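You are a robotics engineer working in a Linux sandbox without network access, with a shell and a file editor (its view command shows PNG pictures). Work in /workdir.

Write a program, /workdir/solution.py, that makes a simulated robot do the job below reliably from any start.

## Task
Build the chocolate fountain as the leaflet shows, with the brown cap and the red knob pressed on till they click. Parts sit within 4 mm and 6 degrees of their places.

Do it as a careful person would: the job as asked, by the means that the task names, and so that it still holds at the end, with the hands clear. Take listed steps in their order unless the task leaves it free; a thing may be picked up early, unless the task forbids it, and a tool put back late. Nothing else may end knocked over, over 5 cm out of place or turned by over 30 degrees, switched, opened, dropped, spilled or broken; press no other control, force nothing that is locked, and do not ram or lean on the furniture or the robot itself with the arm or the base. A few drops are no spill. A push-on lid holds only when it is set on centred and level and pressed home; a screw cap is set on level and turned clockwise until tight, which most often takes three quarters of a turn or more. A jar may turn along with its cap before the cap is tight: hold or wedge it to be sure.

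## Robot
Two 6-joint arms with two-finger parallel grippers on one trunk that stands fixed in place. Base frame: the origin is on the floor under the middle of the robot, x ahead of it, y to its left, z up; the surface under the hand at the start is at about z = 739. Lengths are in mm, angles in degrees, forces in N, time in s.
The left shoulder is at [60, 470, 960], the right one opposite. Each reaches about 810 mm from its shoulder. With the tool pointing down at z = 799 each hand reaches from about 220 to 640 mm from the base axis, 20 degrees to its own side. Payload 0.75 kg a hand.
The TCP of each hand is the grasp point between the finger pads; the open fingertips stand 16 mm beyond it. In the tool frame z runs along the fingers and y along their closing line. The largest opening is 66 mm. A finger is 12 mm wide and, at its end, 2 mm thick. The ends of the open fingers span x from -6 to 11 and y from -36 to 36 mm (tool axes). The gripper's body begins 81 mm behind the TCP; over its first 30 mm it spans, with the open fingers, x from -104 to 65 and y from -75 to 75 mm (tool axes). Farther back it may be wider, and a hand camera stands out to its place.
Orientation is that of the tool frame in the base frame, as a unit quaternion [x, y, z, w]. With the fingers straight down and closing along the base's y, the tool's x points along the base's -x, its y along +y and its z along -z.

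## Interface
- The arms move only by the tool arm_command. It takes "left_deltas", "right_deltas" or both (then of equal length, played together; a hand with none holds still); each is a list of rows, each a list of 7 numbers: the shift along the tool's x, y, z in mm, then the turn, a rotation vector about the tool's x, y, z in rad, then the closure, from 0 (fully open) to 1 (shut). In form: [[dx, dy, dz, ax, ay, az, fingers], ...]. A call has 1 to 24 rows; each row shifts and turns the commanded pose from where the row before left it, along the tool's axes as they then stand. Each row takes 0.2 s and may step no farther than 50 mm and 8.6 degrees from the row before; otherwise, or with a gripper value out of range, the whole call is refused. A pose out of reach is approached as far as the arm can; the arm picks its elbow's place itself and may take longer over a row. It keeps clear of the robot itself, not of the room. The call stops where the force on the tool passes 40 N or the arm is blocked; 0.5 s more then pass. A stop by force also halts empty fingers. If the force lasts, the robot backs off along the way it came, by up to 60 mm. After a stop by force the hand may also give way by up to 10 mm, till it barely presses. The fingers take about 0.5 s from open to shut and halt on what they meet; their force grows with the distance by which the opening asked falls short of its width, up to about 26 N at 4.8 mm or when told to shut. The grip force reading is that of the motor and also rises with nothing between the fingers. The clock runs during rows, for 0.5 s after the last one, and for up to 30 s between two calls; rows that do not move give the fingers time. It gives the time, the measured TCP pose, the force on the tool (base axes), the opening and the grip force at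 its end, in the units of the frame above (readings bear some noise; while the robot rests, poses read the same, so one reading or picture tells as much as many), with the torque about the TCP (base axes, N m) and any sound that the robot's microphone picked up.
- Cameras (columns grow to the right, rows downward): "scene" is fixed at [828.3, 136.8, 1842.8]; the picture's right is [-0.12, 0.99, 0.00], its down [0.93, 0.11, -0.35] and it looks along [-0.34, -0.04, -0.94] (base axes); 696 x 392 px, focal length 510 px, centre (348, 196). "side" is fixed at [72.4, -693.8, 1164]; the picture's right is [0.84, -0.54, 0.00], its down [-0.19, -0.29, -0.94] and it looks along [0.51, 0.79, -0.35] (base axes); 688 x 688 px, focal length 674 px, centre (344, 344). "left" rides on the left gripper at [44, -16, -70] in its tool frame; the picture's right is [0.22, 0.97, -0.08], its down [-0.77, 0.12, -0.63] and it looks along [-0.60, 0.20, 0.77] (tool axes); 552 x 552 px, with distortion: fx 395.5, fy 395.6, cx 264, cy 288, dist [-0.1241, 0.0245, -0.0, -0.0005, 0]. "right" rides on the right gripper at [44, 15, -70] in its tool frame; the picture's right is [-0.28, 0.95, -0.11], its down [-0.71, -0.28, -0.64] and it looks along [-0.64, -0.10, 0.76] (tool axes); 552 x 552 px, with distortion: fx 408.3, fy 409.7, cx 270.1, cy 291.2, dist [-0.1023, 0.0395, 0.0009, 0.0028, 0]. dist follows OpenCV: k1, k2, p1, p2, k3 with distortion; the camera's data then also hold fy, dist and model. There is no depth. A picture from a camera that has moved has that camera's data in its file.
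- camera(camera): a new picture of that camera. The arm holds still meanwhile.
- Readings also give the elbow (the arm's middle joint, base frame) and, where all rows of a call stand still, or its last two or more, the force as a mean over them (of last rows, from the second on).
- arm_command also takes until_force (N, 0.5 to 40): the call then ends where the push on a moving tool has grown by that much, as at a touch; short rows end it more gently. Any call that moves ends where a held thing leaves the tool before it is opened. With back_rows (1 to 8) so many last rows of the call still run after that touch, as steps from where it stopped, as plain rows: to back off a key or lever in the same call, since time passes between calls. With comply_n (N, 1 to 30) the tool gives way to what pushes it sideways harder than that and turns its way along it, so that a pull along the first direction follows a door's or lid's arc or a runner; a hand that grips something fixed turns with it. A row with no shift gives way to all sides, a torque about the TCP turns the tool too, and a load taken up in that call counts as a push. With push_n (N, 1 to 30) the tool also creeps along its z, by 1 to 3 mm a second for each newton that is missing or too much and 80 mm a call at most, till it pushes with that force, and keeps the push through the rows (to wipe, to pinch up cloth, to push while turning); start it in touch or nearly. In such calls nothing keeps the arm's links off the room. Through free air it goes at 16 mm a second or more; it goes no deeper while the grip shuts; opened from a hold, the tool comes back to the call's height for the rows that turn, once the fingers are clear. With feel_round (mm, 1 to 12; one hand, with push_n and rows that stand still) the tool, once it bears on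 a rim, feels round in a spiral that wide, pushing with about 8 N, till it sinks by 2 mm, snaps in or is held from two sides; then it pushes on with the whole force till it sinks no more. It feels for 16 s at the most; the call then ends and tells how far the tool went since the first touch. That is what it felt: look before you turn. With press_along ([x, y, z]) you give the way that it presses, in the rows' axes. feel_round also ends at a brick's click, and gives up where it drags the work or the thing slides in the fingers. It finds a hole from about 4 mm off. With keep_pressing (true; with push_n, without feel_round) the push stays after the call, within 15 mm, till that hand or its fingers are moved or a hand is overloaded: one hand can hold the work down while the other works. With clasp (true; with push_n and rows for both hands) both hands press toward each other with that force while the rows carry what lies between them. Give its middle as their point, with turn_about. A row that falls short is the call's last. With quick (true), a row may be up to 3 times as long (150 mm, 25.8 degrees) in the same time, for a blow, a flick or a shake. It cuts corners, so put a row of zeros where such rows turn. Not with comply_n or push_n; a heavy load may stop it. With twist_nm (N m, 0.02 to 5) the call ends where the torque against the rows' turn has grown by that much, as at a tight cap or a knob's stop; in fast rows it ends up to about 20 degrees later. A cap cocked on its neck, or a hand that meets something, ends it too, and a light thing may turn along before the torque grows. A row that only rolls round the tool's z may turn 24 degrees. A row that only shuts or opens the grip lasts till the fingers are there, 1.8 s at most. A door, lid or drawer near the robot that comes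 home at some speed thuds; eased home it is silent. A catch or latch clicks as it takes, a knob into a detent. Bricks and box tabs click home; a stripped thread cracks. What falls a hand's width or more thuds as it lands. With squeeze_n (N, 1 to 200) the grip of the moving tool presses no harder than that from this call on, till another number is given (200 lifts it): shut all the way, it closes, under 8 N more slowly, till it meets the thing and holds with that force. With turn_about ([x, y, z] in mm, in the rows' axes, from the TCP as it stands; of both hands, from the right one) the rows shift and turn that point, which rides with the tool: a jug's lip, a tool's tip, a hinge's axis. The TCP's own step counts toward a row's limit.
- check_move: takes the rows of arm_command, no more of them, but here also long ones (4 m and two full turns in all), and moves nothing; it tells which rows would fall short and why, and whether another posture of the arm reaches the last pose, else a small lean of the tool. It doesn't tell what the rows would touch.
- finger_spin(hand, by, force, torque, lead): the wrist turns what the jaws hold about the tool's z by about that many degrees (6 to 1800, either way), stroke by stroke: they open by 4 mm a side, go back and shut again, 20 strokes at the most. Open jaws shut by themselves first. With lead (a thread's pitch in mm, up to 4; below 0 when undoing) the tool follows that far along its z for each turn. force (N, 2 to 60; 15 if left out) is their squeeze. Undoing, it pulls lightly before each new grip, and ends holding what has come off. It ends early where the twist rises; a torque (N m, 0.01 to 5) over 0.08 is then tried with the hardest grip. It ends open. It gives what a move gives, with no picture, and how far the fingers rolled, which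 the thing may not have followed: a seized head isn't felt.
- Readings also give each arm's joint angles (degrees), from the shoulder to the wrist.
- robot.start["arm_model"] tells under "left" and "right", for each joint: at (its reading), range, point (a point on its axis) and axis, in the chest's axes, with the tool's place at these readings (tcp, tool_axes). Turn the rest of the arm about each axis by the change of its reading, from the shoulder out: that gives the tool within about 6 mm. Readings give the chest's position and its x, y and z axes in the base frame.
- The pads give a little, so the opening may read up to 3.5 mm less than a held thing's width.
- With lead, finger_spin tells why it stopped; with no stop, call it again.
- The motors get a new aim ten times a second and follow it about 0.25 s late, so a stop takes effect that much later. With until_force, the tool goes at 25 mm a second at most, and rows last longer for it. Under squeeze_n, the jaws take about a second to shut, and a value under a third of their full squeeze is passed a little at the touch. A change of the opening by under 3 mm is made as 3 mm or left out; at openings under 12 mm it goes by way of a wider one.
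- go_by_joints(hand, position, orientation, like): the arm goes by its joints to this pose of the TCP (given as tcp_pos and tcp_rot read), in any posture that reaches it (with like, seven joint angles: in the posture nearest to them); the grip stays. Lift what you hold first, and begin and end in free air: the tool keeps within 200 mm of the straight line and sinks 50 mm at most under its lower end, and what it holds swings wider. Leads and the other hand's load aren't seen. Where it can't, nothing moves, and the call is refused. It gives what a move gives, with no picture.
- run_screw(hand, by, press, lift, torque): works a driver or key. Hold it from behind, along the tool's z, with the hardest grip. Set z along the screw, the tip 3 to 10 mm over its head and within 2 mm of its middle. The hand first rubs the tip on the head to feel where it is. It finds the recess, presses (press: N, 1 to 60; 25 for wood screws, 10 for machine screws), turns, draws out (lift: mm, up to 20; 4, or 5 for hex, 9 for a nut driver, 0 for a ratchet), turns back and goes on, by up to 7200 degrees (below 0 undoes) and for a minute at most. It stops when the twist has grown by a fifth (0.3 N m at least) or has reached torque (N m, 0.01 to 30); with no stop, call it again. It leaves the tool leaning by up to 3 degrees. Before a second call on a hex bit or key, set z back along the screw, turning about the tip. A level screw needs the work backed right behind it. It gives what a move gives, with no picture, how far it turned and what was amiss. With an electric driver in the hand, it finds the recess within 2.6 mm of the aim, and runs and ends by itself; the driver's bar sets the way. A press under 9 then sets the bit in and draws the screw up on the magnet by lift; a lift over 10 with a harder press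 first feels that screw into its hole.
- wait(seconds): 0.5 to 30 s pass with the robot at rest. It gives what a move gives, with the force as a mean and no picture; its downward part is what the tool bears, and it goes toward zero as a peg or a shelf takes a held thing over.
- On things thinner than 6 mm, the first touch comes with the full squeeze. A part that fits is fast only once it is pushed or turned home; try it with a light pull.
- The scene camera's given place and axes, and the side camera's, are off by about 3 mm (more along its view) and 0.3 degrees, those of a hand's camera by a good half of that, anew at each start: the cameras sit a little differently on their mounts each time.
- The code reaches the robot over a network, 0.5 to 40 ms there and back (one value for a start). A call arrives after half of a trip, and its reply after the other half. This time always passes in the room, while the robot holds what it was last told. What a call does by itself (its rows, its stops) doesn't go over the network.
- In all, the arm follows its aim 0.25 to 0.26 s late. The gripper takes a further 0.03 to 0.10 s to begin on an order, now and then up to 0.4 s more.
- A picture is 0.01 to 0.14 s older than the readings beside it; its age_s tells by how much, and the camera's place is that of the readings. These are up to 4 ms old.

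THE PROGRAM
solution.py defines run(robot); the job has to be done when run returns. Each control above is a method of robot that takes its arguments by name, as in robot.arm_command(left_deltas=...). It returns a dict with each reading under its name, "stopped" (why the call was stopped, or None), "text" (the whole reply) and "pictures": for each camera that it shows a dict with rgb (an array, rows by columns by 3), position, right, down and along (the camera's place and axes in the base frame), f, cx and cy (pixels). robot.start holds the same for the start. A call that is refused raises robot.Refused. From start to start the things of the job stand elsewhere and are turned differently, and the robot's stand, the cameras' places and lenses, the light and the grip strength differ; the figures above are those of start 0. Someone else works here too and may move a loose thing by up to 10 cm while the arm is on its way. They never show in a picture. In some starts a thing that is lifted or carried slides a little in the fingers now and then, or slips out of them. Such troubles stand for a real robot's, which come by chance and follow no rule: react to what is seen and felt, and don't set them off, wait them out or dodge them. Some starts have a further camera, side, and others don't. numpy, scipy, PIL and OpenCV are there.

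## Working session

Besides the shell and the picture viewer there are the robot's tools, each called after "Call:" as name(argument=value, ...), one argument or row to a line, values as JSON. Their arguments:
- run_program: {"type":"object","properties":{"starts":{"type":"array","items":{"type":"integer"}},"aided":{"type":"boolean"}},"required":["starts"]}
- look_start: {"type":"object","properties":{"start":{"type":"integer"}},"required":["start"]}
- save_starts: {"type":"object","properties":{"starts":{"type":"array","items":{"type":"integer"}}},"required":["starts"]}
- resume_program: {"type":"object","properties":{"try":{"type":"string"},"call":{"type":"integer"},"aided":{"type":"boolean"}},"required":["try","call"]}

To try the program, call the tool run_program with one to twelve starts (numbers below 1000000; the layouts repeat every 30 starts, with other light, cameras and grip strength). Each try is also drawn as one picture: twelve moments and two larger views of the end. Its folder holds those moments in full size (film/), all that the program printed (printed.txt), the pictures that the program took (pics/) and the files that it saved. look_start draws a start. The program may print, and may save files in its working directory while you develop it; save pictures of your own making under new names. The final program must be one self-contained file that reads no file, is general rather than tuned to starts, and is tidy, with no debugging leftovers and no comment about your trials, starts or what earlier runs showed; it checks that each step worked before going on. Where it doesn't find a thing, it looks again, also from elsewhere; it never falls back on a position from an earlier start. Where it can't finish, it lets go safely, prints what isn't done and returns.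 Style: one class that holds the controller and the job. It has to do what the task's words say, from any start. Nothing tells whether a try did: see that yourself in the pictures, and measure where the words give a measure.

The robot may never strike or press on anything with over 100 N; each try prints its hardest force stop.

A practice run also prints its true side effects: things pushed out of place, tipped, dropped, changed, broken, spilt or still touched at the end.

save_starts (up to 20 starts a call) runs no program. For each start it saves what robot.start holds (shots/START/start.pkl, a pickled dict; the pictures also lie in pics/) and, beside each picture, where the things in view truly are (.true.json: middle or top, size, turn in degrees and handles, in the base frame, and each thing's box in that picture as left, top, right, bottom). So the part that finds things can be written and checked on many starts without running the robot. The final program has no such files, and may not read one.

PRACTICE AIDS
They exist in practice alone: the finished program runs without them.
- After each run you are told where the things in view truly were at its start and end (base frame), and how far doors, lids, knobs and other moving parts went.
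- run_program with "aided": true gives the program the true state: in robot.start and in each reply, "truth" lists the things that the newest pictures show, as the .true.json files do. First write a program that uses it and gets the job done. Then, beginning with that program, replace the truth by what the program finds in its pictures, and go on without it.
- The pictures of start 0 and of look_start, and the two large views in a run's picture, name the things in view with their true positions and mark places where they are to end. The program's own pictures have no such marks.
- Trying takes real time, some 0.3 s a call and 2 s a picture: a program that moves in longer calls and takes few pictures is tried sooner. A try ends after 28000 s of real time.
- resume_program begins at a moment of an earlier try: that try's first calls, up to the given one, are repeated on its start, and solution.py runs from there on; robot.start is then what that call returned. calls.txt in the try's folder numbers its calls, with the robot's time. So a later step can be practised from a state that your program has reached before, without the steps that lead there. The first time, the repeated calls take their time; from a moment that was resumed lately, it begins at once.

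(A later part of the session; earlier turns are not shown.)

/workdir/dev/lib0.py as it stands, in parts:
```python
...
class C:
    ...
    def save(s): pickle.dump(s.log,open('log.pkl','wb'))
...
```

Call:
run_program(
  starts=[200,201,202,203,204,205,206,207,208,209],
)

```text
start 200: the program ran to its end; ended at 1103 s after 926 calls; force stops 0; side effects: none; picture: runs/048_start200/film.png
truly, at the start (base frame, mm): fountain base middle [483.0, 70.0, 777.0], turned -92.0 degrees; fountain basin middle [444.0, 336.0, 748.0], turned -22.0 degrees; shaft seal middle [340.0, 415.0, 736.0], turned 178.0 degrees; tower tube middle [489.0, 543.0, 799.0], turned -96.0 degrees; long spacer middle [367.0, 512.0, 748.0], turned 31.0 degrees; large tier middle [375.0, -161.0, 746.0], turned -180.0 degrees; short spacer middle [524.0, 478.0, 744.0], turned 79.0 degrees; medium tier middle [448.0, -274.0, 746.0], turned -87.0 degrees; short spacer middle [749.0, 369.0, 744.0], turned 61.0 degrees; small tier middle [508.0, -121.0, 746.0], turned 73.0 degrees; tower crown middle [618.0, 104.0, 744.0], turned -120.0 degrees; white auger middle [641.0, 294.0, 824.0], turned 5.0 degrees; auger guide middle [340.0, -326.0, 746.0], turned -89.0 degrees; skewer cup middle [626.0, -268.0, 766.0], turned 137.0 degrees; auger cap middle [340.0, 118.0, 742.0], turned 150.0 degrees; switch knob middle [344.0, 227.0, 740.0], turned 18.0 degrees
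truly, at the end (base frame, mm): fountain base middle [483.0, 70.0, 777.0], turned -92.0 degrees; fountain basin middle [485.0, 117.0, 811.0], turned -16.0 degrees; shaft seal middle [484.0, 117.0, 804.0], turned 78.0 degrees; tower tube middle [485.0, 116.0, 876.0], turned -145.0 degrees; long spacer middle [484.0, 117.0, 830.0], turned 14.0 degrees; large tier middle [484.0, 117.0, 846.0], turned 152.0 degrees; short spacer middle [484.0, 117.0, 872.0], turned 58.0 degrees; medium tier middle [484.0, 117.0, 884.0], turned 48.0 degrees; short spacer middle [485.0, 116.0, 910.0], turned -10.0 degrees; small tier middle [485.0, 116.0, 921.0], turned 26.0 degrees; tower crown middle [484.0, 116.0, 949.0], turned -151.0 degrees; white auger middle [484.0, 116.0, 895.0], turned -17.0 degrees; auger guide middle [484.0, 117.0, 952.0], turned -173.0 degrees; skewer cup middle [514.0, -15.0, 776.0], turned 164.0 degrees; auger cap middle [484.0, 116.0, 983.0], turned 119.0 degrees; switch knob middle [440.0, -12.0, 764.0], turned 154.0 degrees
The large tier: it is not between the fingers.

start 201: the program ran to its end; ended at 1228 s after 1010 calls; force stops 0; side effects: none; picture: runs/048_start201/film.png
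truly, at the start (base frame, mm): fountain base middle [544.0, 110.0, 777.0], turned -35.0 degrees; fountain basin middle [423.0, 312.0, 748.0], turned -108.0 degrees; shaft seal middle [435.0, 462.0, 737.0], turned 94.0 degrees; tower tube middle [614.0, 322.0, 798.0], turned 113.0 degrees; long spacer middle [390.0, 79.0, 748.0], turned 132.0 degrees; large tier middle [404.0, -156.0, 746.0], turned 104.0 degrees; short spacer middle [604.0, -328.0, 744.0], turned -128.0 degrees; medium tier middle [561.0, -174.0, 746.0], turned -16.0 degrees; short spacer middle [384.0, 177.0, 744.0], turned -174.0 degrees; small tier middle [495.0, -283.0, 746.0], turned -83.0 degrees; tower crown middle [519.0, 609.0, 744.0], turned 176.0 degrees; white auger middle [501.0, 521.0, 823.0], turned -137.0 degrees; auger guide middle [671.0, 407.0, 746.0], turned 51.0 degrees; skewer cup middle [675.0, -225.0, 766.0], turned -130.0 degrees; auger cap middle [735.0, 441.0, 742.0], turned -137.0 degrees; switch knob middle [544.0, -45.0, 740.0], turned 165.0 degrees
truly, at the end (base frame, mm): fountain base middle [485.0, 132.0, 777.0], turned -32.0 degrees; fountain basin middle [447.0, 157.0, 811.0], turned -135.0 degrees; shaft seal middle [446.0, 157.0, 803.0], turned 144.0 degrees; tower tube middle [446.0, 157.0, 874.0], turned 93.0 degrees; long spacer middle [446.0, 157.0, 829.0], turned -24.0 degrees; large tier middle [446.0, 157.0, 845.0], turned 30.0 degrees; short spacer middle [447.0, 157.0, 871.0], turned -22.0 degrees; medium tier middle [446.0, 157.0, 882.0], turned 61.0 degrees; short spacer middle [445.0, 157.0, 908.0], turned 171.0 degrees; small tier middle [445.0, 157.0, 919.0], turned 25.0 degrees; tower crown middle [445.0, 157.0, 946.0], turned -161.0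 degrees; white auger middle [447.0, 156.0, 893.0], turned -176.0 degrees; auger guide middle [446.0, 156.0, 949.0], turned 49.0 degrees; skewer cup middle [572.0, 116.0, 776.0], turned -65.0 degrees; auger cap middle [447.0, 156.0, 979.0], turned -170.0 degrees; switch knob middle [534.0, 55.0, 764.0], turned -124.0 degrees
The seal: the seal is not where it was.

start 202: the program ran to its end; ended at 1051 s after 880 calls; force stops 0; side effects: none; picture: runs/048_start202/film.png
truly, at the start (base frame, mm): fountain base middle [445.0, 7.0, 781.0], turned -101.0 degrees; fountain basin middle [348.0, 234.0, 752.0], turned 153.0 degrees; shaft seal middle [426.0, 443.0, 740.0], turned 45.0 degrees; tower tube middle [561.0, 159.0, 803.0], turned 87.0 degrees; long spacer middle [569.0, 381.0, 752.0], turned 117.0 degrees; large tier middle [471.0, -238.0, 750.0], turned -13.0 degrees; short spacer middle [288.0, -390.0, 748.0], turned -73.0 degrees; medium tier middle [310.0, -206.0, 750.0], turned -17.0 degrees; short spacer middle [674.0, 287.0, 748.0], turned 85.0 degrees; small tier middle [516.0, -399.0, 750.0], turned 12.0 degrees; tower crown middle [311.0, 102.0, 748.0], turned -122.0 degrees; white auger middle [535.0, 294.0, 828.0], turned 53.0 degrees; auger guide middle [684.0, 395.0, 750.0], turned -127.0 degrees; skewer cup middle [576.0, -6.0, 770.0], turned -104.0 degrees; auger cap middle [277.0, 56.0, 746.0], turned -165.0 degrees; switch knob middle [562.0, -124.0, 744.0], turned -20.0 degrees
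truly, at the end (base frame, mm): fountain base middle [445.0, 7.0, 781.0], turned -101.0 degrees; fountain basin middle [453.0, 53.0, 816.0], turned 158.0 degrees; shaft seal middle [454.0, 53.0, 808.0], turned 14.0 degrees; tower tube middle [454.0, 53.0, 881.0], turned 74.0 degrees; long spacer middle [455.0, 53.0, 835.0], turned 58.0 degrees; large tier middle [454.0, 53.0, 851.0], turned -86.0 degrees; short spacer middle [455.0, 54.0, 877.0], turned 80.0 degrees; medium tier middle [455.0, 53.0, 889.0], turned -114.0 degrees; short spacer middle [454.0, 53.0, 916.0], turned 93.0 degrees; small tier middle [455.0, 53.0, 927.0], turned -57.0 degrees; tower crown middle [454.0, 53.0, 955.0], turned -149.0 degrees; white auger middle [454.0, 53.0, 900.0], turned 28.0 degrees; auger guide middle [454.0, 52.0, 958.0], turned -180.0 degrees; skewer cup middle [460.0, -83.0, 780.0], turned -60.0 degrees; auger cap middle [454.0, 52.0, 989.0], turned -134.0 degrees; switch knob middle [389.0, -68.0, 768.0], turned -53.0 degrees

start 203: the program ran to its end; ended at 1106 s after 920 calls; force stops 0; side effects: none; picture: runs/048_start203/film.png
truly, at the start (base frame, mm): fountain base middle [500.0, 44.0, 790.0], turned -103.0 degrees; fountain basin middle [431.0, 317.0, 762.0], turned -97.0 degrees; shaft seal middle [390.0, 543.0, 750.0], turned 85.0 degrees; tower tube middle [734.0, 390.0, 812.0], turned 169.0 degrees; long spacer middle [345.0, -34.0, 762.0], turned -159.0 degrees; large tier middle [338.0, -302.0, 759.0], turned 42.0 degrees; short spacer middle [608.0, 435.0, 757.0], turned 76.0 degrees; medium tier middle [516.0, -176.0, 759.0], turned 35.0 degrees; short spacer middle [790.0, 451.0, 757.0], turned -78.0 degrees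; small tier middle [514.0, -315.0, 759.0], turned -100.0 degrees; tower crown middle [536.0, 462.0, 758.0], turned 65.0 degrees; white auger middle [621.0, 316.0, 836.0], turned 146.0 degrees; auger guide middle [401.0, -130.0, 760.0], turned 152.0 degrees; skewer cup middle [632.0, -295.0, 779.0], turned -140.0 degrees; auger cap middle [657.0, 184.0, 755.0], turned 52.0 degrees; switch knob middle [326.0, 159.0, 753.0], turned -6.0 degrees
truly, at the end (base frame, mm): fountain base middle [500.0, 44.0, 790.0], turned -103.0 degrees; fountain basin middle [511.0, 89.0, 824.0], turned -150.0 degrees; shaft seal middle [511.0, 90.0, 816.0], turned -29.0 degrees; tower tube middle [511.0, 89.0, 888.0], turned 135.0 degrees; long spacer middle [511.0, 89.0, 843.0], turned -174.0 degrees; large tier middle [512.0, 89.0, 858.0], turned 175.0 degrees; short spacer middle [511.0, 88.0, 885.0], turned 89.0 degrees; medium tier middle [511.0, 89.0, 896.0], turned 113.0 degrees; short spacer middle [511.0, 89.0, 922.0], turned -107.0 degrees; small tier middle [511.0, 89.0, 933.0], turned 37.0 degrees; tower crown middle [510.0, 89.0, 960.0], turned -7.0 degrees; white auger middle [511.0, 90.0, 907.0], turned 119.0 degrees; auger guide middle [511.0, 90.0, 963.0], turned 153.0 degrees; skewer cup middle [514.0, -43.0, 789.0], turned -106.0 degrees; auger cap middle [511.0, 90.0, 993.0], turned 70.0 degrees; switch knob middle [443.0, -27.0, 777.0], turned -51.0 degrees
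The medium tier: it is not between the fingers.

start 204: the program ran to its end; ended at 1196 s after 963 calls; force stops 0; side effects: none; picture: runs/048_start204/film.png
truly, at the start (base frame, mm): fountain base middle [464.0, 127.0, 792.0], turned -1.0 degrees; fountain basin middle [388.0, 304.0, 764.0], turned -89.0 degrees; shaft seal middle [331.0, 472.0, 753.0], turned -32.0 degrees; tower tube middle [695.0, 463.0, 813.0], turned 176.0 degrees; long spacer middle [435.0, 454.0, 764.0], turned -46.0 degrees; large tier middle [375.0, -208.0, 762.0], turned 131.0 degrees; short spacer middle [680.0, 352.0, 760.0], turned 93.0 degrees; medium tier middle [481.0, -353.0, 762.0], turned 90.0 degrees; short spacer middle [536.0, 483.0, 760.0], turned 12.0 degrees; small tier middle [614.0, -323.0, 762.0], turned 91.0 degrees; tower crown middle [416.0, -90.0, 760.0], turned -4.0 degrees; white auger middle [528.0, 334.0, 837.0], turned -35.0 degrees; auger guide middle [294.0, 205.0, 762.0], turned 52.0 degrees; skewer cup middle [543.0, -68.0, 781.0], turned 160.0 degrees; auger cap middle [308.0, -11.0, 758.0], turned 96.0 degrees; switch knob middle [286.0, 95.0, 756.0], turned 91.0 degrees
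truly, at the end (base frame, mm): fountain base middle [438.0, 96.0, 792.0], turned -3.0 degrees; fountain basin middle [393.0, 98.0, 825.0], turned -132.0 degrees; shaft seal middle [392.0, 99.0, 818.0], turned -120.0 degrees; tower tube middle [392.0, 99.0, 887.0], turned 128.0 degrees; long spacer middle [391.0, 98.0, 843.0], turned 101.0 degrees; large tier middle [392.0, 99.0, 858.0], turned 30.0 degrees; short spacer middle [391.0, 98.0, 920.0], turned 90.0 degrees; medium tier middle [391.0, 98.0, 895.0], turned 33.0 degrees; short spacer middle [391.0, 98.0, 884.0], turned -38.0 degrees; small tier middle [391.0, 98.0, 932.0], turned 71.0 degrees; tower crown middle [392.0, 98.0, 958.0], turned 0.0 degrees; white auger middle [393.0, 98.0, 906.0], turned -69.0 degrees; auger guide middle [392.0, 99.0, 961.0], turned 67.0 degrees; skewer cup middle [519.0, 125.0, 791.0], turned 75.0 degrees; auger cap middle [393.0, 98.0, 990.0], turned 28.0 degrees; switch knob middle [516.0, 54.0, 779.0], turned -17.0 degrees

start 205: the program ran to its end; ended at 1092 s after 917 calls; force stops 0; side effects: none; picture: runs/048_start205/film.png
truly, at the start (base frame, mm): fountain base middle [480.0, -15.0, 780.0], turned -77.0 degrees; fountain basin middle [409.0, 242.0, 751.0], turned -85.0 degrees; shaft seal middle [486.0, 496.0, 739.0], turned 75.0 degrees; tower tube middle [568.0, 196.0, 802.0], turned 104.0 degrees; long spacer middle [547.0, 445.0, 751.0], turned -147.0 degrees; large tier middle [374.0, -258.0, 749.0], turned -108.0 degrees; short spacer middle [388.0, 504.0, 747.0], turned 143.0 degrees; medium tier middle [558.0, -268.0, 749.0], turned 53.0 degrees; short spacer middle [304.0, -411.0, 747.0], turned -107.0 degrees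; small tier middle [484.0, -387.0, 749.0], turned -117.0 degrees; tower crown middle [352.0, -123.0, 747.0], turned -109.0 degrees; white auger middle [628.0, 413.0, 828.0], turned 129.0 degrees; auger guide middle [323.0, 62.0, 749.0], turned -138.0 degrees; skewer cup middle [720.0, -317.0, 769.0], turned -12.0 degrees; auger cap middle [341.0, 142.0, 745.0], turned 8.0 degrees; switch knob middle [608.0, 288.0, 743.0], turned -57.0 degrees
truly, at the end (base frame, mm): fountain base middle [480.0, -15.0, 780.0], turned -77.0 degrees; fountain basin middle [470.0, 31.0, 815.0], turned -73.0 degrees; shaft seal middle [469.0, 31.0, 807.0], turned -9.0 degrees; tower tube middle [470.0, 31.0, 880.0], turned 84.0 degrees; long spacer middle [470.0, 32.0, 834.0], turned 74.0 degrees; large tier middle [470.0, 31.0, 850.0], turned 46.0 degrees; short spacer middle [469.0, 30.0, 915.0], turned -160.0 degrees; medium tier middle [470.0, 30.0, 888.0], turned -5.0 degrees; short spacer middle [470.0, 30.0, 877.0], turned 34.0 degrees; small tier middle [469.0, 30.0, 927.0], turned 35.0 degrees; tower crown middle [469.0, 32.0, 954.0], turned -102.0 degrees; white auger middle [470.0, 32.0, 900.0], turned 113.0 degrees; auger guide middle [470.0, 32.0, 957.0], turned 147.0 degrees; skewer cup middle [532.0, -89.0, 779.0], turned 16.0 degrees; auger cap middle [470.0, 32.0, 988.0], turned -65.0 degrees; switch knob middle [461.0, -106.0, 767.0], turned -76.0 degrees

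start 206: the program ran to its end; ended at 1240 s after 1028 calls; force stops 0; side effects: none; picture: runs/048_start206/film.png
truly, at the start (base frame, mm): fountain base middle [526.0, -97.0, 785.0], turned 118.0 degrees; fountain basin middle [469.0, 137.0, 758.0], turned -169.0 degrees; shaft seal middle [563.0, 359.0, 746.0], turned -72.0 degrees; tower tube middle [734.0, 241.0, 806.0], turned 121.0 degrees; long spacer middle [752.0, 358.0, 758.0], turned -174.0 degrees; large tier middle [590.0, -302.0, 755.0], turned -94.0 degrees; short spacer middle [397.0, 17.0, 754.0], turned -43.0 degrees; medium tier middle [418.0, -318.0, 755.0], turned -107.0 degrees; short spacer middle [630.0, 272.0, 754.0], turned 92.0 degrees; small tier middle [506.0, -462.0, 755.0], turned -106.0 degrees; tower crown middle [363.0, -491.0, 754.0], turned 127.0 degrees; white auger middle [665.0, 116.0, 830.0], turned 6.0 degrees; auger guide middle [426.0, 329.0, 756.0], turned 68.0 degrees; skewer cup middle [705.0, -492.0, 775.0], turned 120.0 degrees; auger cap middle [391.0, -135.0, 752.0], turned 6.0 degrees; switch knob middle [346.0, -193.0, 750.0], turned 49.0 degrees
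truly, at the end (base frame, mm): fountain base middle [526.0, -97.0, 785.0], turned 118.0 degrees; fountain basin middle [547.0, -137.0, 818.0], turned -176.0 degrees; shaft seal middle [547.0, -138.0, 811.0], turned -122.0 degrees; tower tube middle [547.0, -138.0, 880.0], turned 132.0 degrees; long spacer middle [546.0, -137.0, 836.0], turned 167.0 degrees; large tier middle [546.0, -137.0, 851.0], turned -85.0 degrees; short spacer middle [546.0, -139.0, 913.0], turned -74.0 degrees; medium tier middle [546.0, -138.0, 887.0], turned -49.0 degrees; short spacer middle [547.0, -137.0, 876.0], turned 38.0 degrees; small tier middle [547.0, -138.0, 924.0], turned -50.0 degrees; tower crown middle [546.0, -138.0, 950.0], turned -93.0 degrees; white auger middle [547.0, -137.0, 898.0], turned -61.0 degrees; auger guide middle [546.0, -138.0, 953.0], turned 10.0 degrees; skewer cup middle [461.0, -43.0, 784.0], turned 144.0 degrees; auger cap middle [546.0, -138.0, 982.0], turned 22.0 degrees; switch knob middle [523.0, -9.0, 773.0], turned 21.0 degrees
The seal: the seal is not where it was.
The short spacer: it hasn't pressed the seal home.

start 207: the program ran to its end; ended at 1144 s after 937 calls; force stops 0; side effects: none; picture: runs/048_start207/film.png
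truly, at the start (base frame, mm): fountain base middle [402.0, -50.0, 783.0], turned 164.0 degrees; fountain basin middle [353.0, 181.0, 755.0], turned 81.0 degrees; shaft seal middle [492.0, 213.0, 743.0], turned -151.0 degrees; tower tube middle [551.0, 142.0, 804.0], turned 176.0 degrees; long spacer middle [427.0, -418.0, 755.0], turned 75.0 degrees; large tier middle [347.0, -301.0, 752.0], turned -91.0 degrees; short spacer middle [553.0, -109.0, 750.0], turned -147.0 degrees; medium tier middle [653.0, -368.0, 752.0], turned 50.0 degrees; short spacer middle [377.0, 431.0, 750.0], turned 7.0 degrees; small tier middle [512.0, -266.0, 752.0], turned -93.0 degrees; tower crown middle [596.0, 270.0, 751.0], turned -57.0 degrees; white auger middle [577.0, 352.0, 829.0], turned -154.0 degrees; auger guide middle [460.0, 137.0, 753.0], turned 160.0 degrees; skewer cup middle [515.0, -387.0, 772.0], turned -165.0 degrees; auger cap middle [561.0, -30.0, 748.0], turned -42.0 degrees; switch knob middle [261.0, -200.0, 746.0], turned -21.0 degrees
truly, at the end (base frame, mm): fountain base middle [375.0, -75.0, 783.0], turned 158.0 degrees; fountain basin middle [418.0, -93.0, 817.0], turned 163.0 degrees; shaft seal middle [417.0, -92.0, 809.0], turned -112.0 degrees; tower tube middle [417.0, -92.0, 880.0], turned 175.0 degrees; large tier middle [416.0, -91.0, 851.0], turned 68.0 degrees; short spacer middle [417.0, -92.0, 914.0], turned -107.0 degrees; medium tier middle [417.0, -92.0, 888.0], turned 86.0 degrees; short spacer middle [417.0, -93.0, 877.0], turned -160.0 degrees; small tier middle [417.0, -92.0, 925.0], turned -66.0 degrees; tower crown middle [416.0, -92.0, 952.0], turned -169.0 degrees; white auger middle [417.0, -92.0, 899.0], turned 56.0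 degrees; auger guide middle [417.0, -91.0, 955.0], turned -124.0 degrees; skewer cup middle [287.0, -74.0, 782.0], turned -130.0 degrees; auger cap middle [417.0, -92.0, 985.0], turned -30.0 degrees; switch knob middle [313.0, -7.0, 770.0], turned 105.0 degrees; egg basket middle [497.0, 511.0, 787.0], turned -111.0 degrees
The large tier: the large tier is not where it was.

start 208: the program ran to its end; ended at 1063 s after 905 calls; force stops 0; side effects: none; picture: runs/048_start208/film.png
truly, at the start (base frame, mm): fountain base middle [436.0, 138.0, 790.0], turned -77.0 degrees; fountain basin middle [365.0, 346.0, 762.0], turned -85.0 degrees; shaft seal middle [341.0, 583.0, 751.0], turned 172.0 degrees; tower tube middle [561.0, 332.0, 811.0], turned -92.0 degrees; long spacer middle [606.0, 543.0, 762.0], turned 97.0 degrees; large tier middle [365.0, -84.0, 760.0], turned -166.0 degrees; short spacer middle [398.0, 520.0, 758.0], turned -56.0 degrees; medium tier middle [494.0, -224.0, 760.0], turned -10.0 degrees; short spacer middle [480.0, -56.0, 758.0], turned 157.0 degrees; small tier middle [641.0, -216.0, 760.0], turned 123.0 degrees; tower crown middle [693.0, 381.0, 759.0], turned -97.0 degrees; white auger middle [513.0, 402.0, 835.0], turned -35.0 degrees; auger guide middle [314.0, 168.0, 760.0], turned -76.0 degrees; skewer cup middle [709.0, -315.0, 779.0], turned 84.0 degrees; auger cap middle [355.0, -234.0, 756.0], turned 44.0 degrees; switch knob middle [336.0, 25.0, 754.0], turned 173.0 degrees
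truly, at the end (base frame, mm): fountain base middle [436.0, 138.0, 790.0], turned -77.0 degrees; fountain basin middle [427.0, 181.0, 823.0], turned -115.0 degrees; tower tube middle [426.0, 182.0, 884.0], turned -110.0 degrees; long spacer middle [426.0, 183.0, 841.0], turned 48.0 degrees; large tier middle [427.0, 183.0, 856.0], turned -142.0 degrees; short spacer middle [426.0, 182.0, 917.0], turned -99.0 degrees; medium tier middle [426.0, 182.0, 892.0], turned -64.0 degrees; short spacer middle [426.0, 182.0, 881.0], turned 167.0 degrees; small tier middle [426.0, 183.0, 928.0], turned -141.0 degrees; tower crown middle [427.0, 182.0, 954.0], turned -95.0 degrees; white auger middle [427.0, 181.0, 903.0], turned -52.0 degrees; auger guide middle [427.0, 182.0, 957.0], turned 129.0 degrees; skewer cup middle [484.0, 67.0, 789.0], turned 124.0 degrees; auger cap middle [427.0, 182.0, 986.0], turned 92.0 degrees; switch knob middle [416.0, 52.0, 777.0], turned 171.0 degrees; auger holder middle [513.0, 402.0, 775.0], turned -70.0 degrees
The basin: it is not where it was.

start 209: the program ran to its end; ended at 1267 s after 1001 calls; force stops 0; side effects: none; picture: runs/048_start209/film.png
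truly, at the start (base frame, mm): fountain base middle [447.0, 129.0, 776.0], turned 5.0 degrees; fountain basin middle [340.0, 348.0, 747.0], turned -68.0 degrees; shaft seal middle [253.0, 474.0, 735.0], turned 9.0 degrees; tower tube middle [444.0, 484.0, 798.0], turned 71.0 degrees; long spacer middle [586.0, 469.0, 747.0], turned -13.0 degrees; large tier middle [341.0, -101.0, 745.0], turned -98.0 degrees; short spacer middle [565.0, -169.0, 743.0], turned -153.0 degrees; medium tier middle [521.0, -89.0, 745.0], turned -99.0 degrees; short spacer middle [246.0, 645.0, 743.0], turned 82.0 degrees; small tier middle [416.0, -255.0, 745.0], turned 119.0 degrees; tower crown middle [516.0, 254.0, 743.0], turned 101.0 degrees; white auger middle [497.0, 342.0, 823.0], turned 55.0 degrees; auger guide middle [287.0, 157.0, 745.0], turned -31.0 degrees; skewer cup middle [663.0, -187.0, 765.0], turned -7.0 degrees; auger cap middle [300.0, 50.0, 741.0], turned 67.0 degrees; switch knob middle [292.0, 98.0, 739.0], turned 126.0 degrees
truly, at the end (base frame, mm): fountain base middle [425.0, 157.0, 776.0], turned -2.0 degrees; fountain basin middle [379.0, 158.0, 811.0], turned -65.0 degrees; shaft seal middle [378.0, 159.0, 803.0], turned -71.0 degrees; tower tube middle [378.0, 159.0, 875.0], turned 26.0 degrees; large tier middle [378.0, 158.0, 845.0], turned -85.0 degrees; short spacer middle [379.0, 159.0, 872.0], turned -149.0 degrees; medium tier middle [379.0, 159.0, 883.0], turned -123.0 degrees; short spacer middle [378.0, 158.0, 910.0], turned 37.0 degrees; small tier middle [378.0, 158.0, 921.0], turned 37.0 degrees; tower crown middle [379.0, 158.0, 948.0], turned -10.0 degrees; white auger middle [378.0, 159.0, 894.0], turned 33.0 degrees; auger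 guide middle [378.0, 159.0, 952.0], turned -20.0 degrees; skewer cup middle [510.0, 188.0, 775.0], turned 142.0 degrees; auger cap middle [378.0, 159.0, 982.0], turned 165.0 degrees; switch knob middle [508.0, 114.0, 763.0], turned 64.0 degrees; auger holder middle [496.0, 342.0, 760.0], turned -89.0 degrees
The knob: it is not where it was.
```

```bash
cd /workdir && md5sum solution.py dev/job.py && ls runs | tail -12 && ls runs/048_start200 runs/048_start200/film
```

```text
de037cb42149cb4e9c2f7969a98ce0a4  solution.py
de037cb42149cb4e9c2f7969a98ce0a4  dev/job.py
046_start132
047_start125
048_start200
048_start201
048_start202
048_start203
048_start204
048_start205
048_start206
048_start207
048_start208
048_start209
runs/048_start200:
calls.txt
film
film.png
pics
printed.txt
solution.py

runs/048_start200/film:
00_0s.png
01_33s.png
02_98s.png
03_127s.png
04_194s.png
05_274s.png
06_376s.png
07_516s.png
08_714s.png
09_834s.png
10_981s.png
11_1103s.png
```

```bash
cd /workdir && for s in 200 201 202 203 204 205 206 207 208 209; do echo "== $s"; cat runs/048_start$s/printed.txt | head -40; done
```

```text
== 200
The large tier: it is not between the fingers.
== 201
The seal: the seal is not where it was.
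== 202
== 203
The medium tier: it is not between the fingers.
== 204
== 205
== 206
The seal: the seal is not where it was.
The short spacer: it hasn't pressed the seal home.
== 207
The large tier: the large tier is not where it was.
== 208
The basin: it is not where it was.
== 209
The knob: it is not where it was.
```

View /workdir/runs/048_start200/film.png

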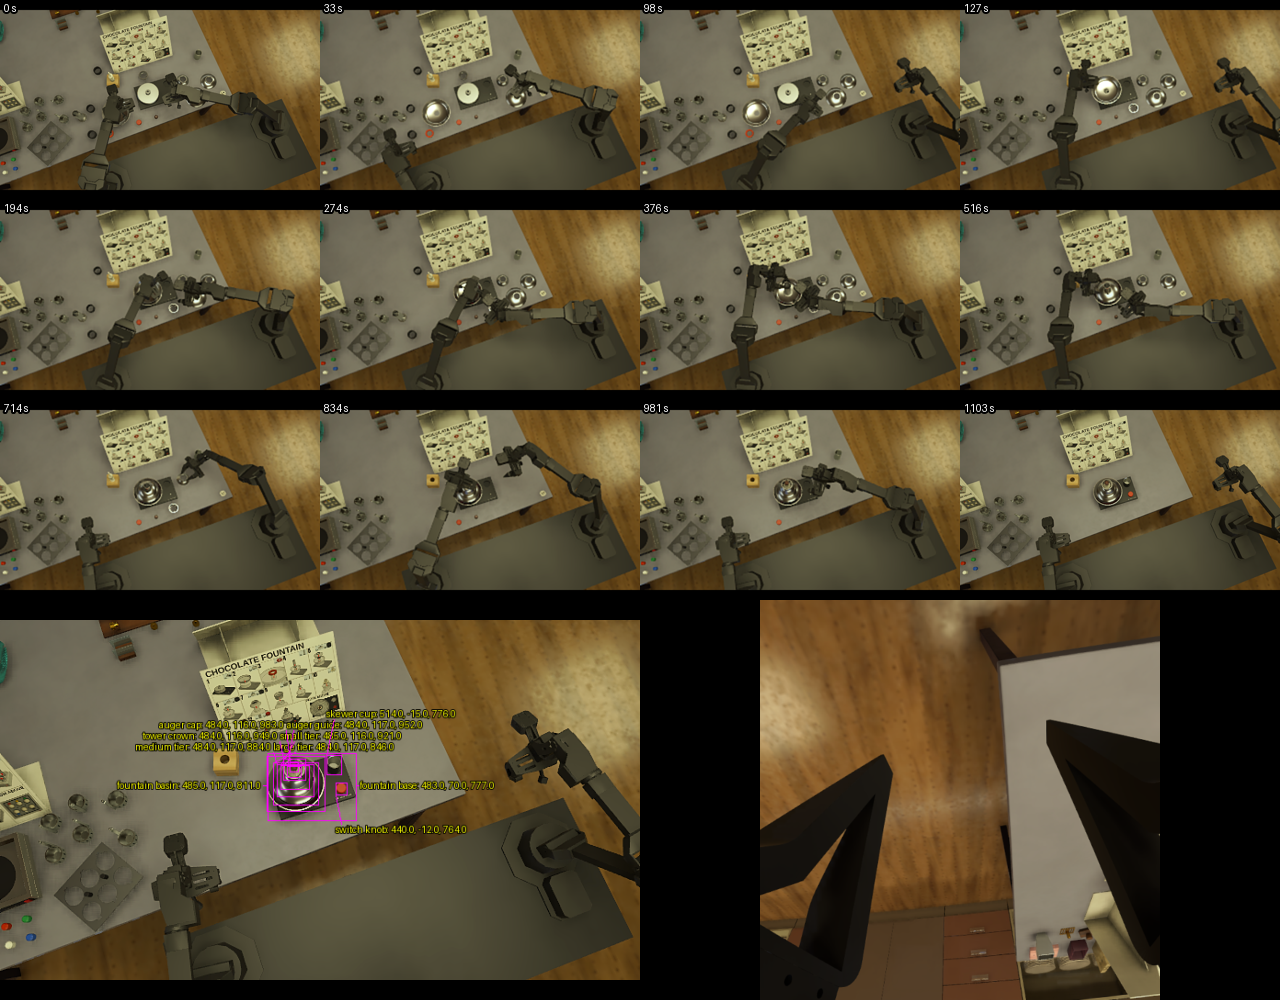

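```bash
cd /workdir && python3 -c "
from PIL import Image
for s in range(200,210):
    im=Image.open(f'runs/048_start{s}/film.png'); print(s, im.size)
"; ls runs/048_start200/pics | tail -5
```

```text
200 (1280, 1000)
201 (1280, 1000)
202 (1280, 1000)
203 (1280, 1000)
204 (1280, 1000)
205 (1280, 1000)
206 (1280, 1000)
207 (1280, 1000)
208 (1280, 1000)
209 (1280, 1000)
959_left.png
975_right.json
975_right.png
976_left.json
976_left.png
```

```bash
cd /workdir && python3 -c "
from PIL import Image, ImageDraw
import glob
W,H=696,392
for part,rng in enumerate([range(200,206),range(206,210)]):
    n=len(rng)
    M=Image.new('RGB',(2*W,((n+1)//2)*H))
    for i,s in enumerate(rng):
        f=sorted(glob.glob(f'runs/048_start{s}/film/*.png'))[-1]
        im=Image.open(f).convert('RGB'); print(s,f,im.size)
        im.thumbnail((W,H))
        ImageDraw.Draw(im).text((5,5),str(s),fill=(255,255,0))
        M.paste(im,((i%2)*W,(i//2)*H))
    M.save(f'tmp/ends048_{part}.png')
"
```

```text
200 runs/048_start200/film/11_1103s.png (640, 400)
201 runs/048_start201/film/11_1228s.png (640, 400)
202 runs/048_start202/film/11_1051s.png (640, 400)
203 runs/048_start203/film/11_1106s.png (640, 400)
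204 runs/048_start204/film/11_1196s.png (640, 400)
205 runs/048_start205/film/11_1092s.png (640, 400)
206 runs/048_start206/film/11_1240s.png (640, 400)
207 runs/048_start207/film/11_1144s.png (640, 400)
208 runs/048_start208/film/11_1063s.png (640, 400)
209 runs/048_start209/film/11_1267s.png (640, 400)
```

View /workdir/tmp/ends048_0.png

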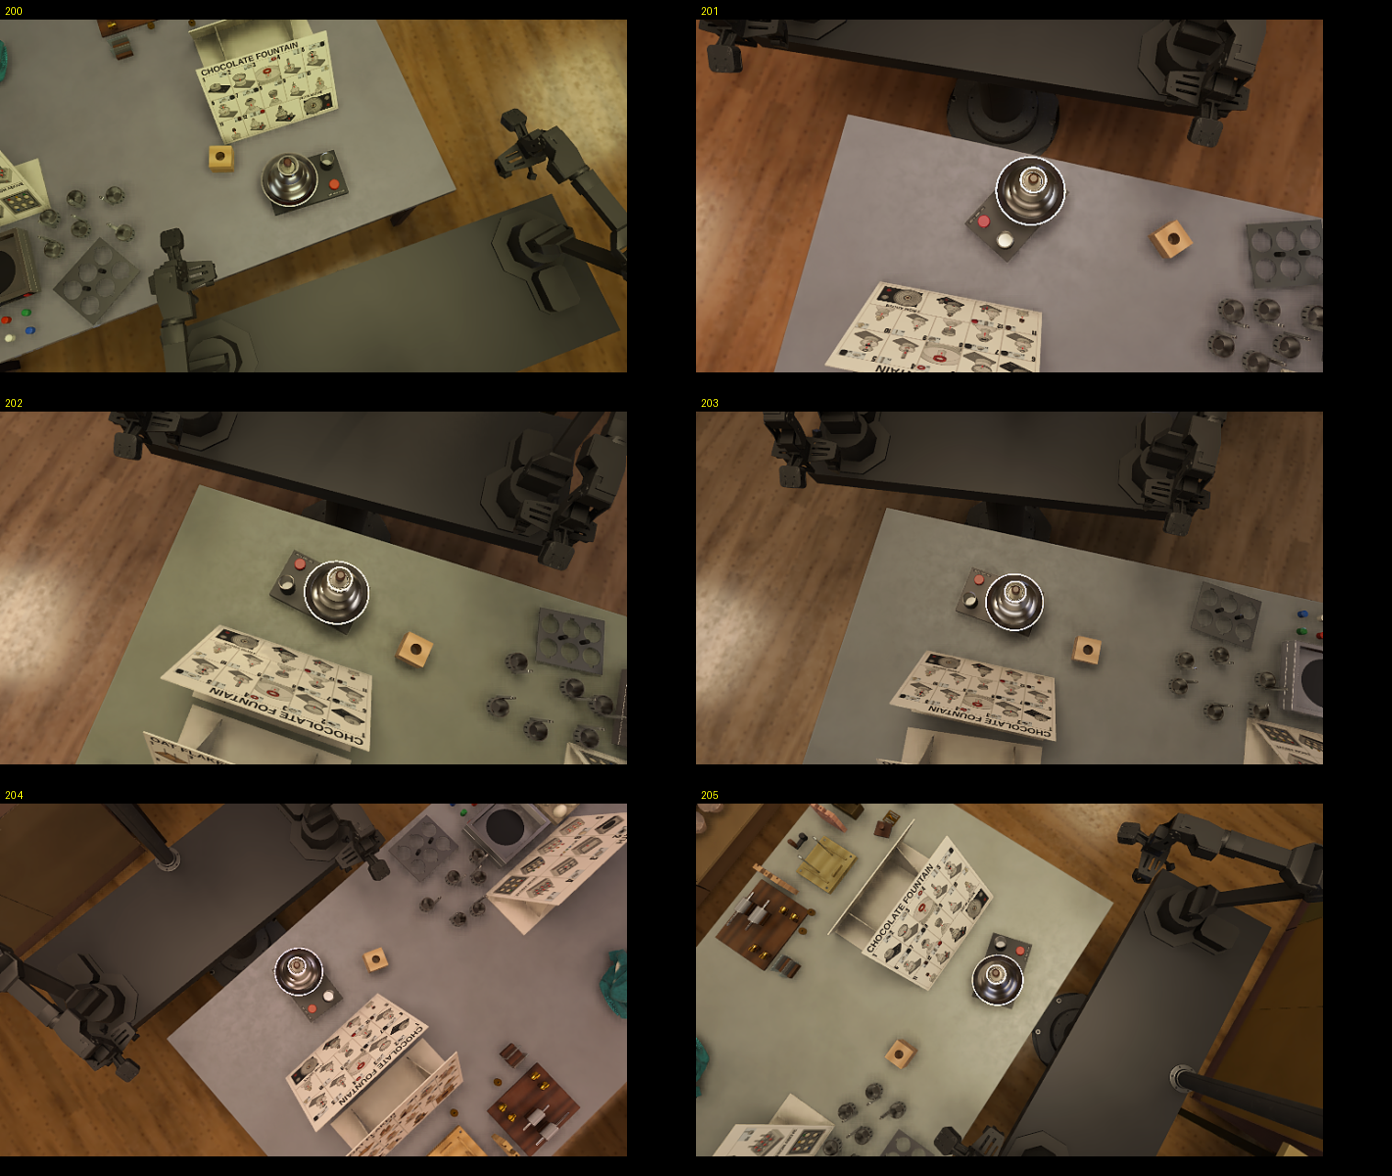

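View /workdir/tmp/ends048_1.png

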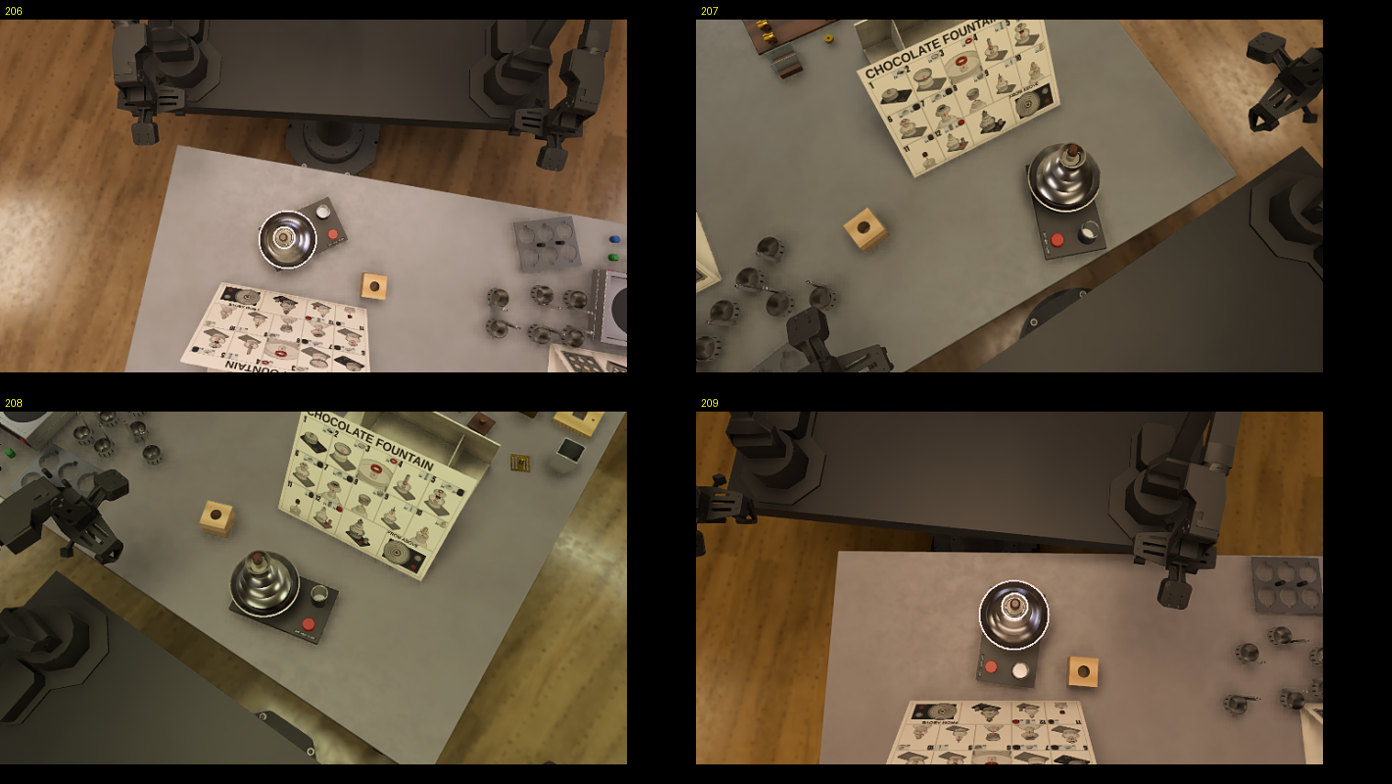

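```bash
cd /workdir && cmp solution.py runs/048_start209/solution.py && echo same_as_tried; python3 -m py_compile solution.py && echo compiles; grep -nE "^(import|from|class|def) " solution.py; echo ---; grep -nE "open\(|pickle|imwrite|imread|\.save|np\.load|truth|TODO|debug|start [0-9]|trial" solution.py; echo ---; grep -n "print(" solution.py; sed -n 1,30p solution.py
```

```text
same_as_tried
compiles
8:from contextlib import contextmanager, suppress
9:from itertools import combinations, product
10:from types import SimpleNamespace as Record
12:import cv2
13:import numpy as np
14:from numpy.linalg import inv, norm
15:from scipy.spatial import ConvexHull
16:from scipy.spatial.transform import Rotation
22:def shift(x=0.0, y=0.0, z=0.0):
30:def turn(axis, angle):
41:def from_twist(twist):
47:def to_twist(pose):
51:def adjoint(pose):
59:def moved(pose, points):
64:def unit(vectors):
68:def upright(pose, x, y, z):
73:def stands(pose):
78:def lathe(*profile, at=(0, 0), solid=True, pitch=0, vague=False):
90:def bore(radius, low, high):
95:def ring(inner, outer, height):
99:def tier(rim, low, high):
103:def convex(*corners):
114:def box(xs, ys, zs):
197:def looks(*circles, bright=(0.35, 9), red=(0, 1.35), slides=(0,), poses=shift(z=[0])):
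235:def step(kind, width, grip, seat, host="tube", mouth=131.2, *, pad=8.0, floor=0.0, wall=None, lead=0.0, hover=22.0,
271:class Thing(Record):
277:class Failed(Exception):
281:class Stuck(Exception):
285:class NoWay(Stuck):
289:class FountainJob:
2170:def run(robot):
---
---
2071:                print(f"The {part.kind}: {trouble}.")
2162:            print(f"Stopped: {trouble}. Not done: {', '.join(entry.kind for entry in left)}.")
"""Builds the chocolate fountain with two arms.

The hand cameras find the parts by their outlines. One Kalman filter holds the
poses of all things together with the errors of the arms' readings, and every
picture refines it. Lengths are in mm, angles in degrees, poses are 4 x 4
matrices and twists are (shift, rotation vector in rad).
"""
from contextlib import contextmanager, suppress
from itertools import combinations, product
from types import SimpleNamespace as Record

import cv2
import numpy as np
from numpy.linalg import inv, norm
from scipy.spatial import ConvexHull
from scipy.spatial.transform import Rotation

X, Y, Z = 0, 1, 2
DEG = np.pi / 180


def shift(x=0.0, y=0.0, z=0.0):
    """Pose(s) of a translation."""
    step = np.stack(np.broadcast_arrays(x, y, z), -1)
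    pose = np.tile(np.eye(4), step.shape[:-1] + (1, 1))
    pose[..., :3, 3] = step
    return pose


def turn(axis, angle):
```

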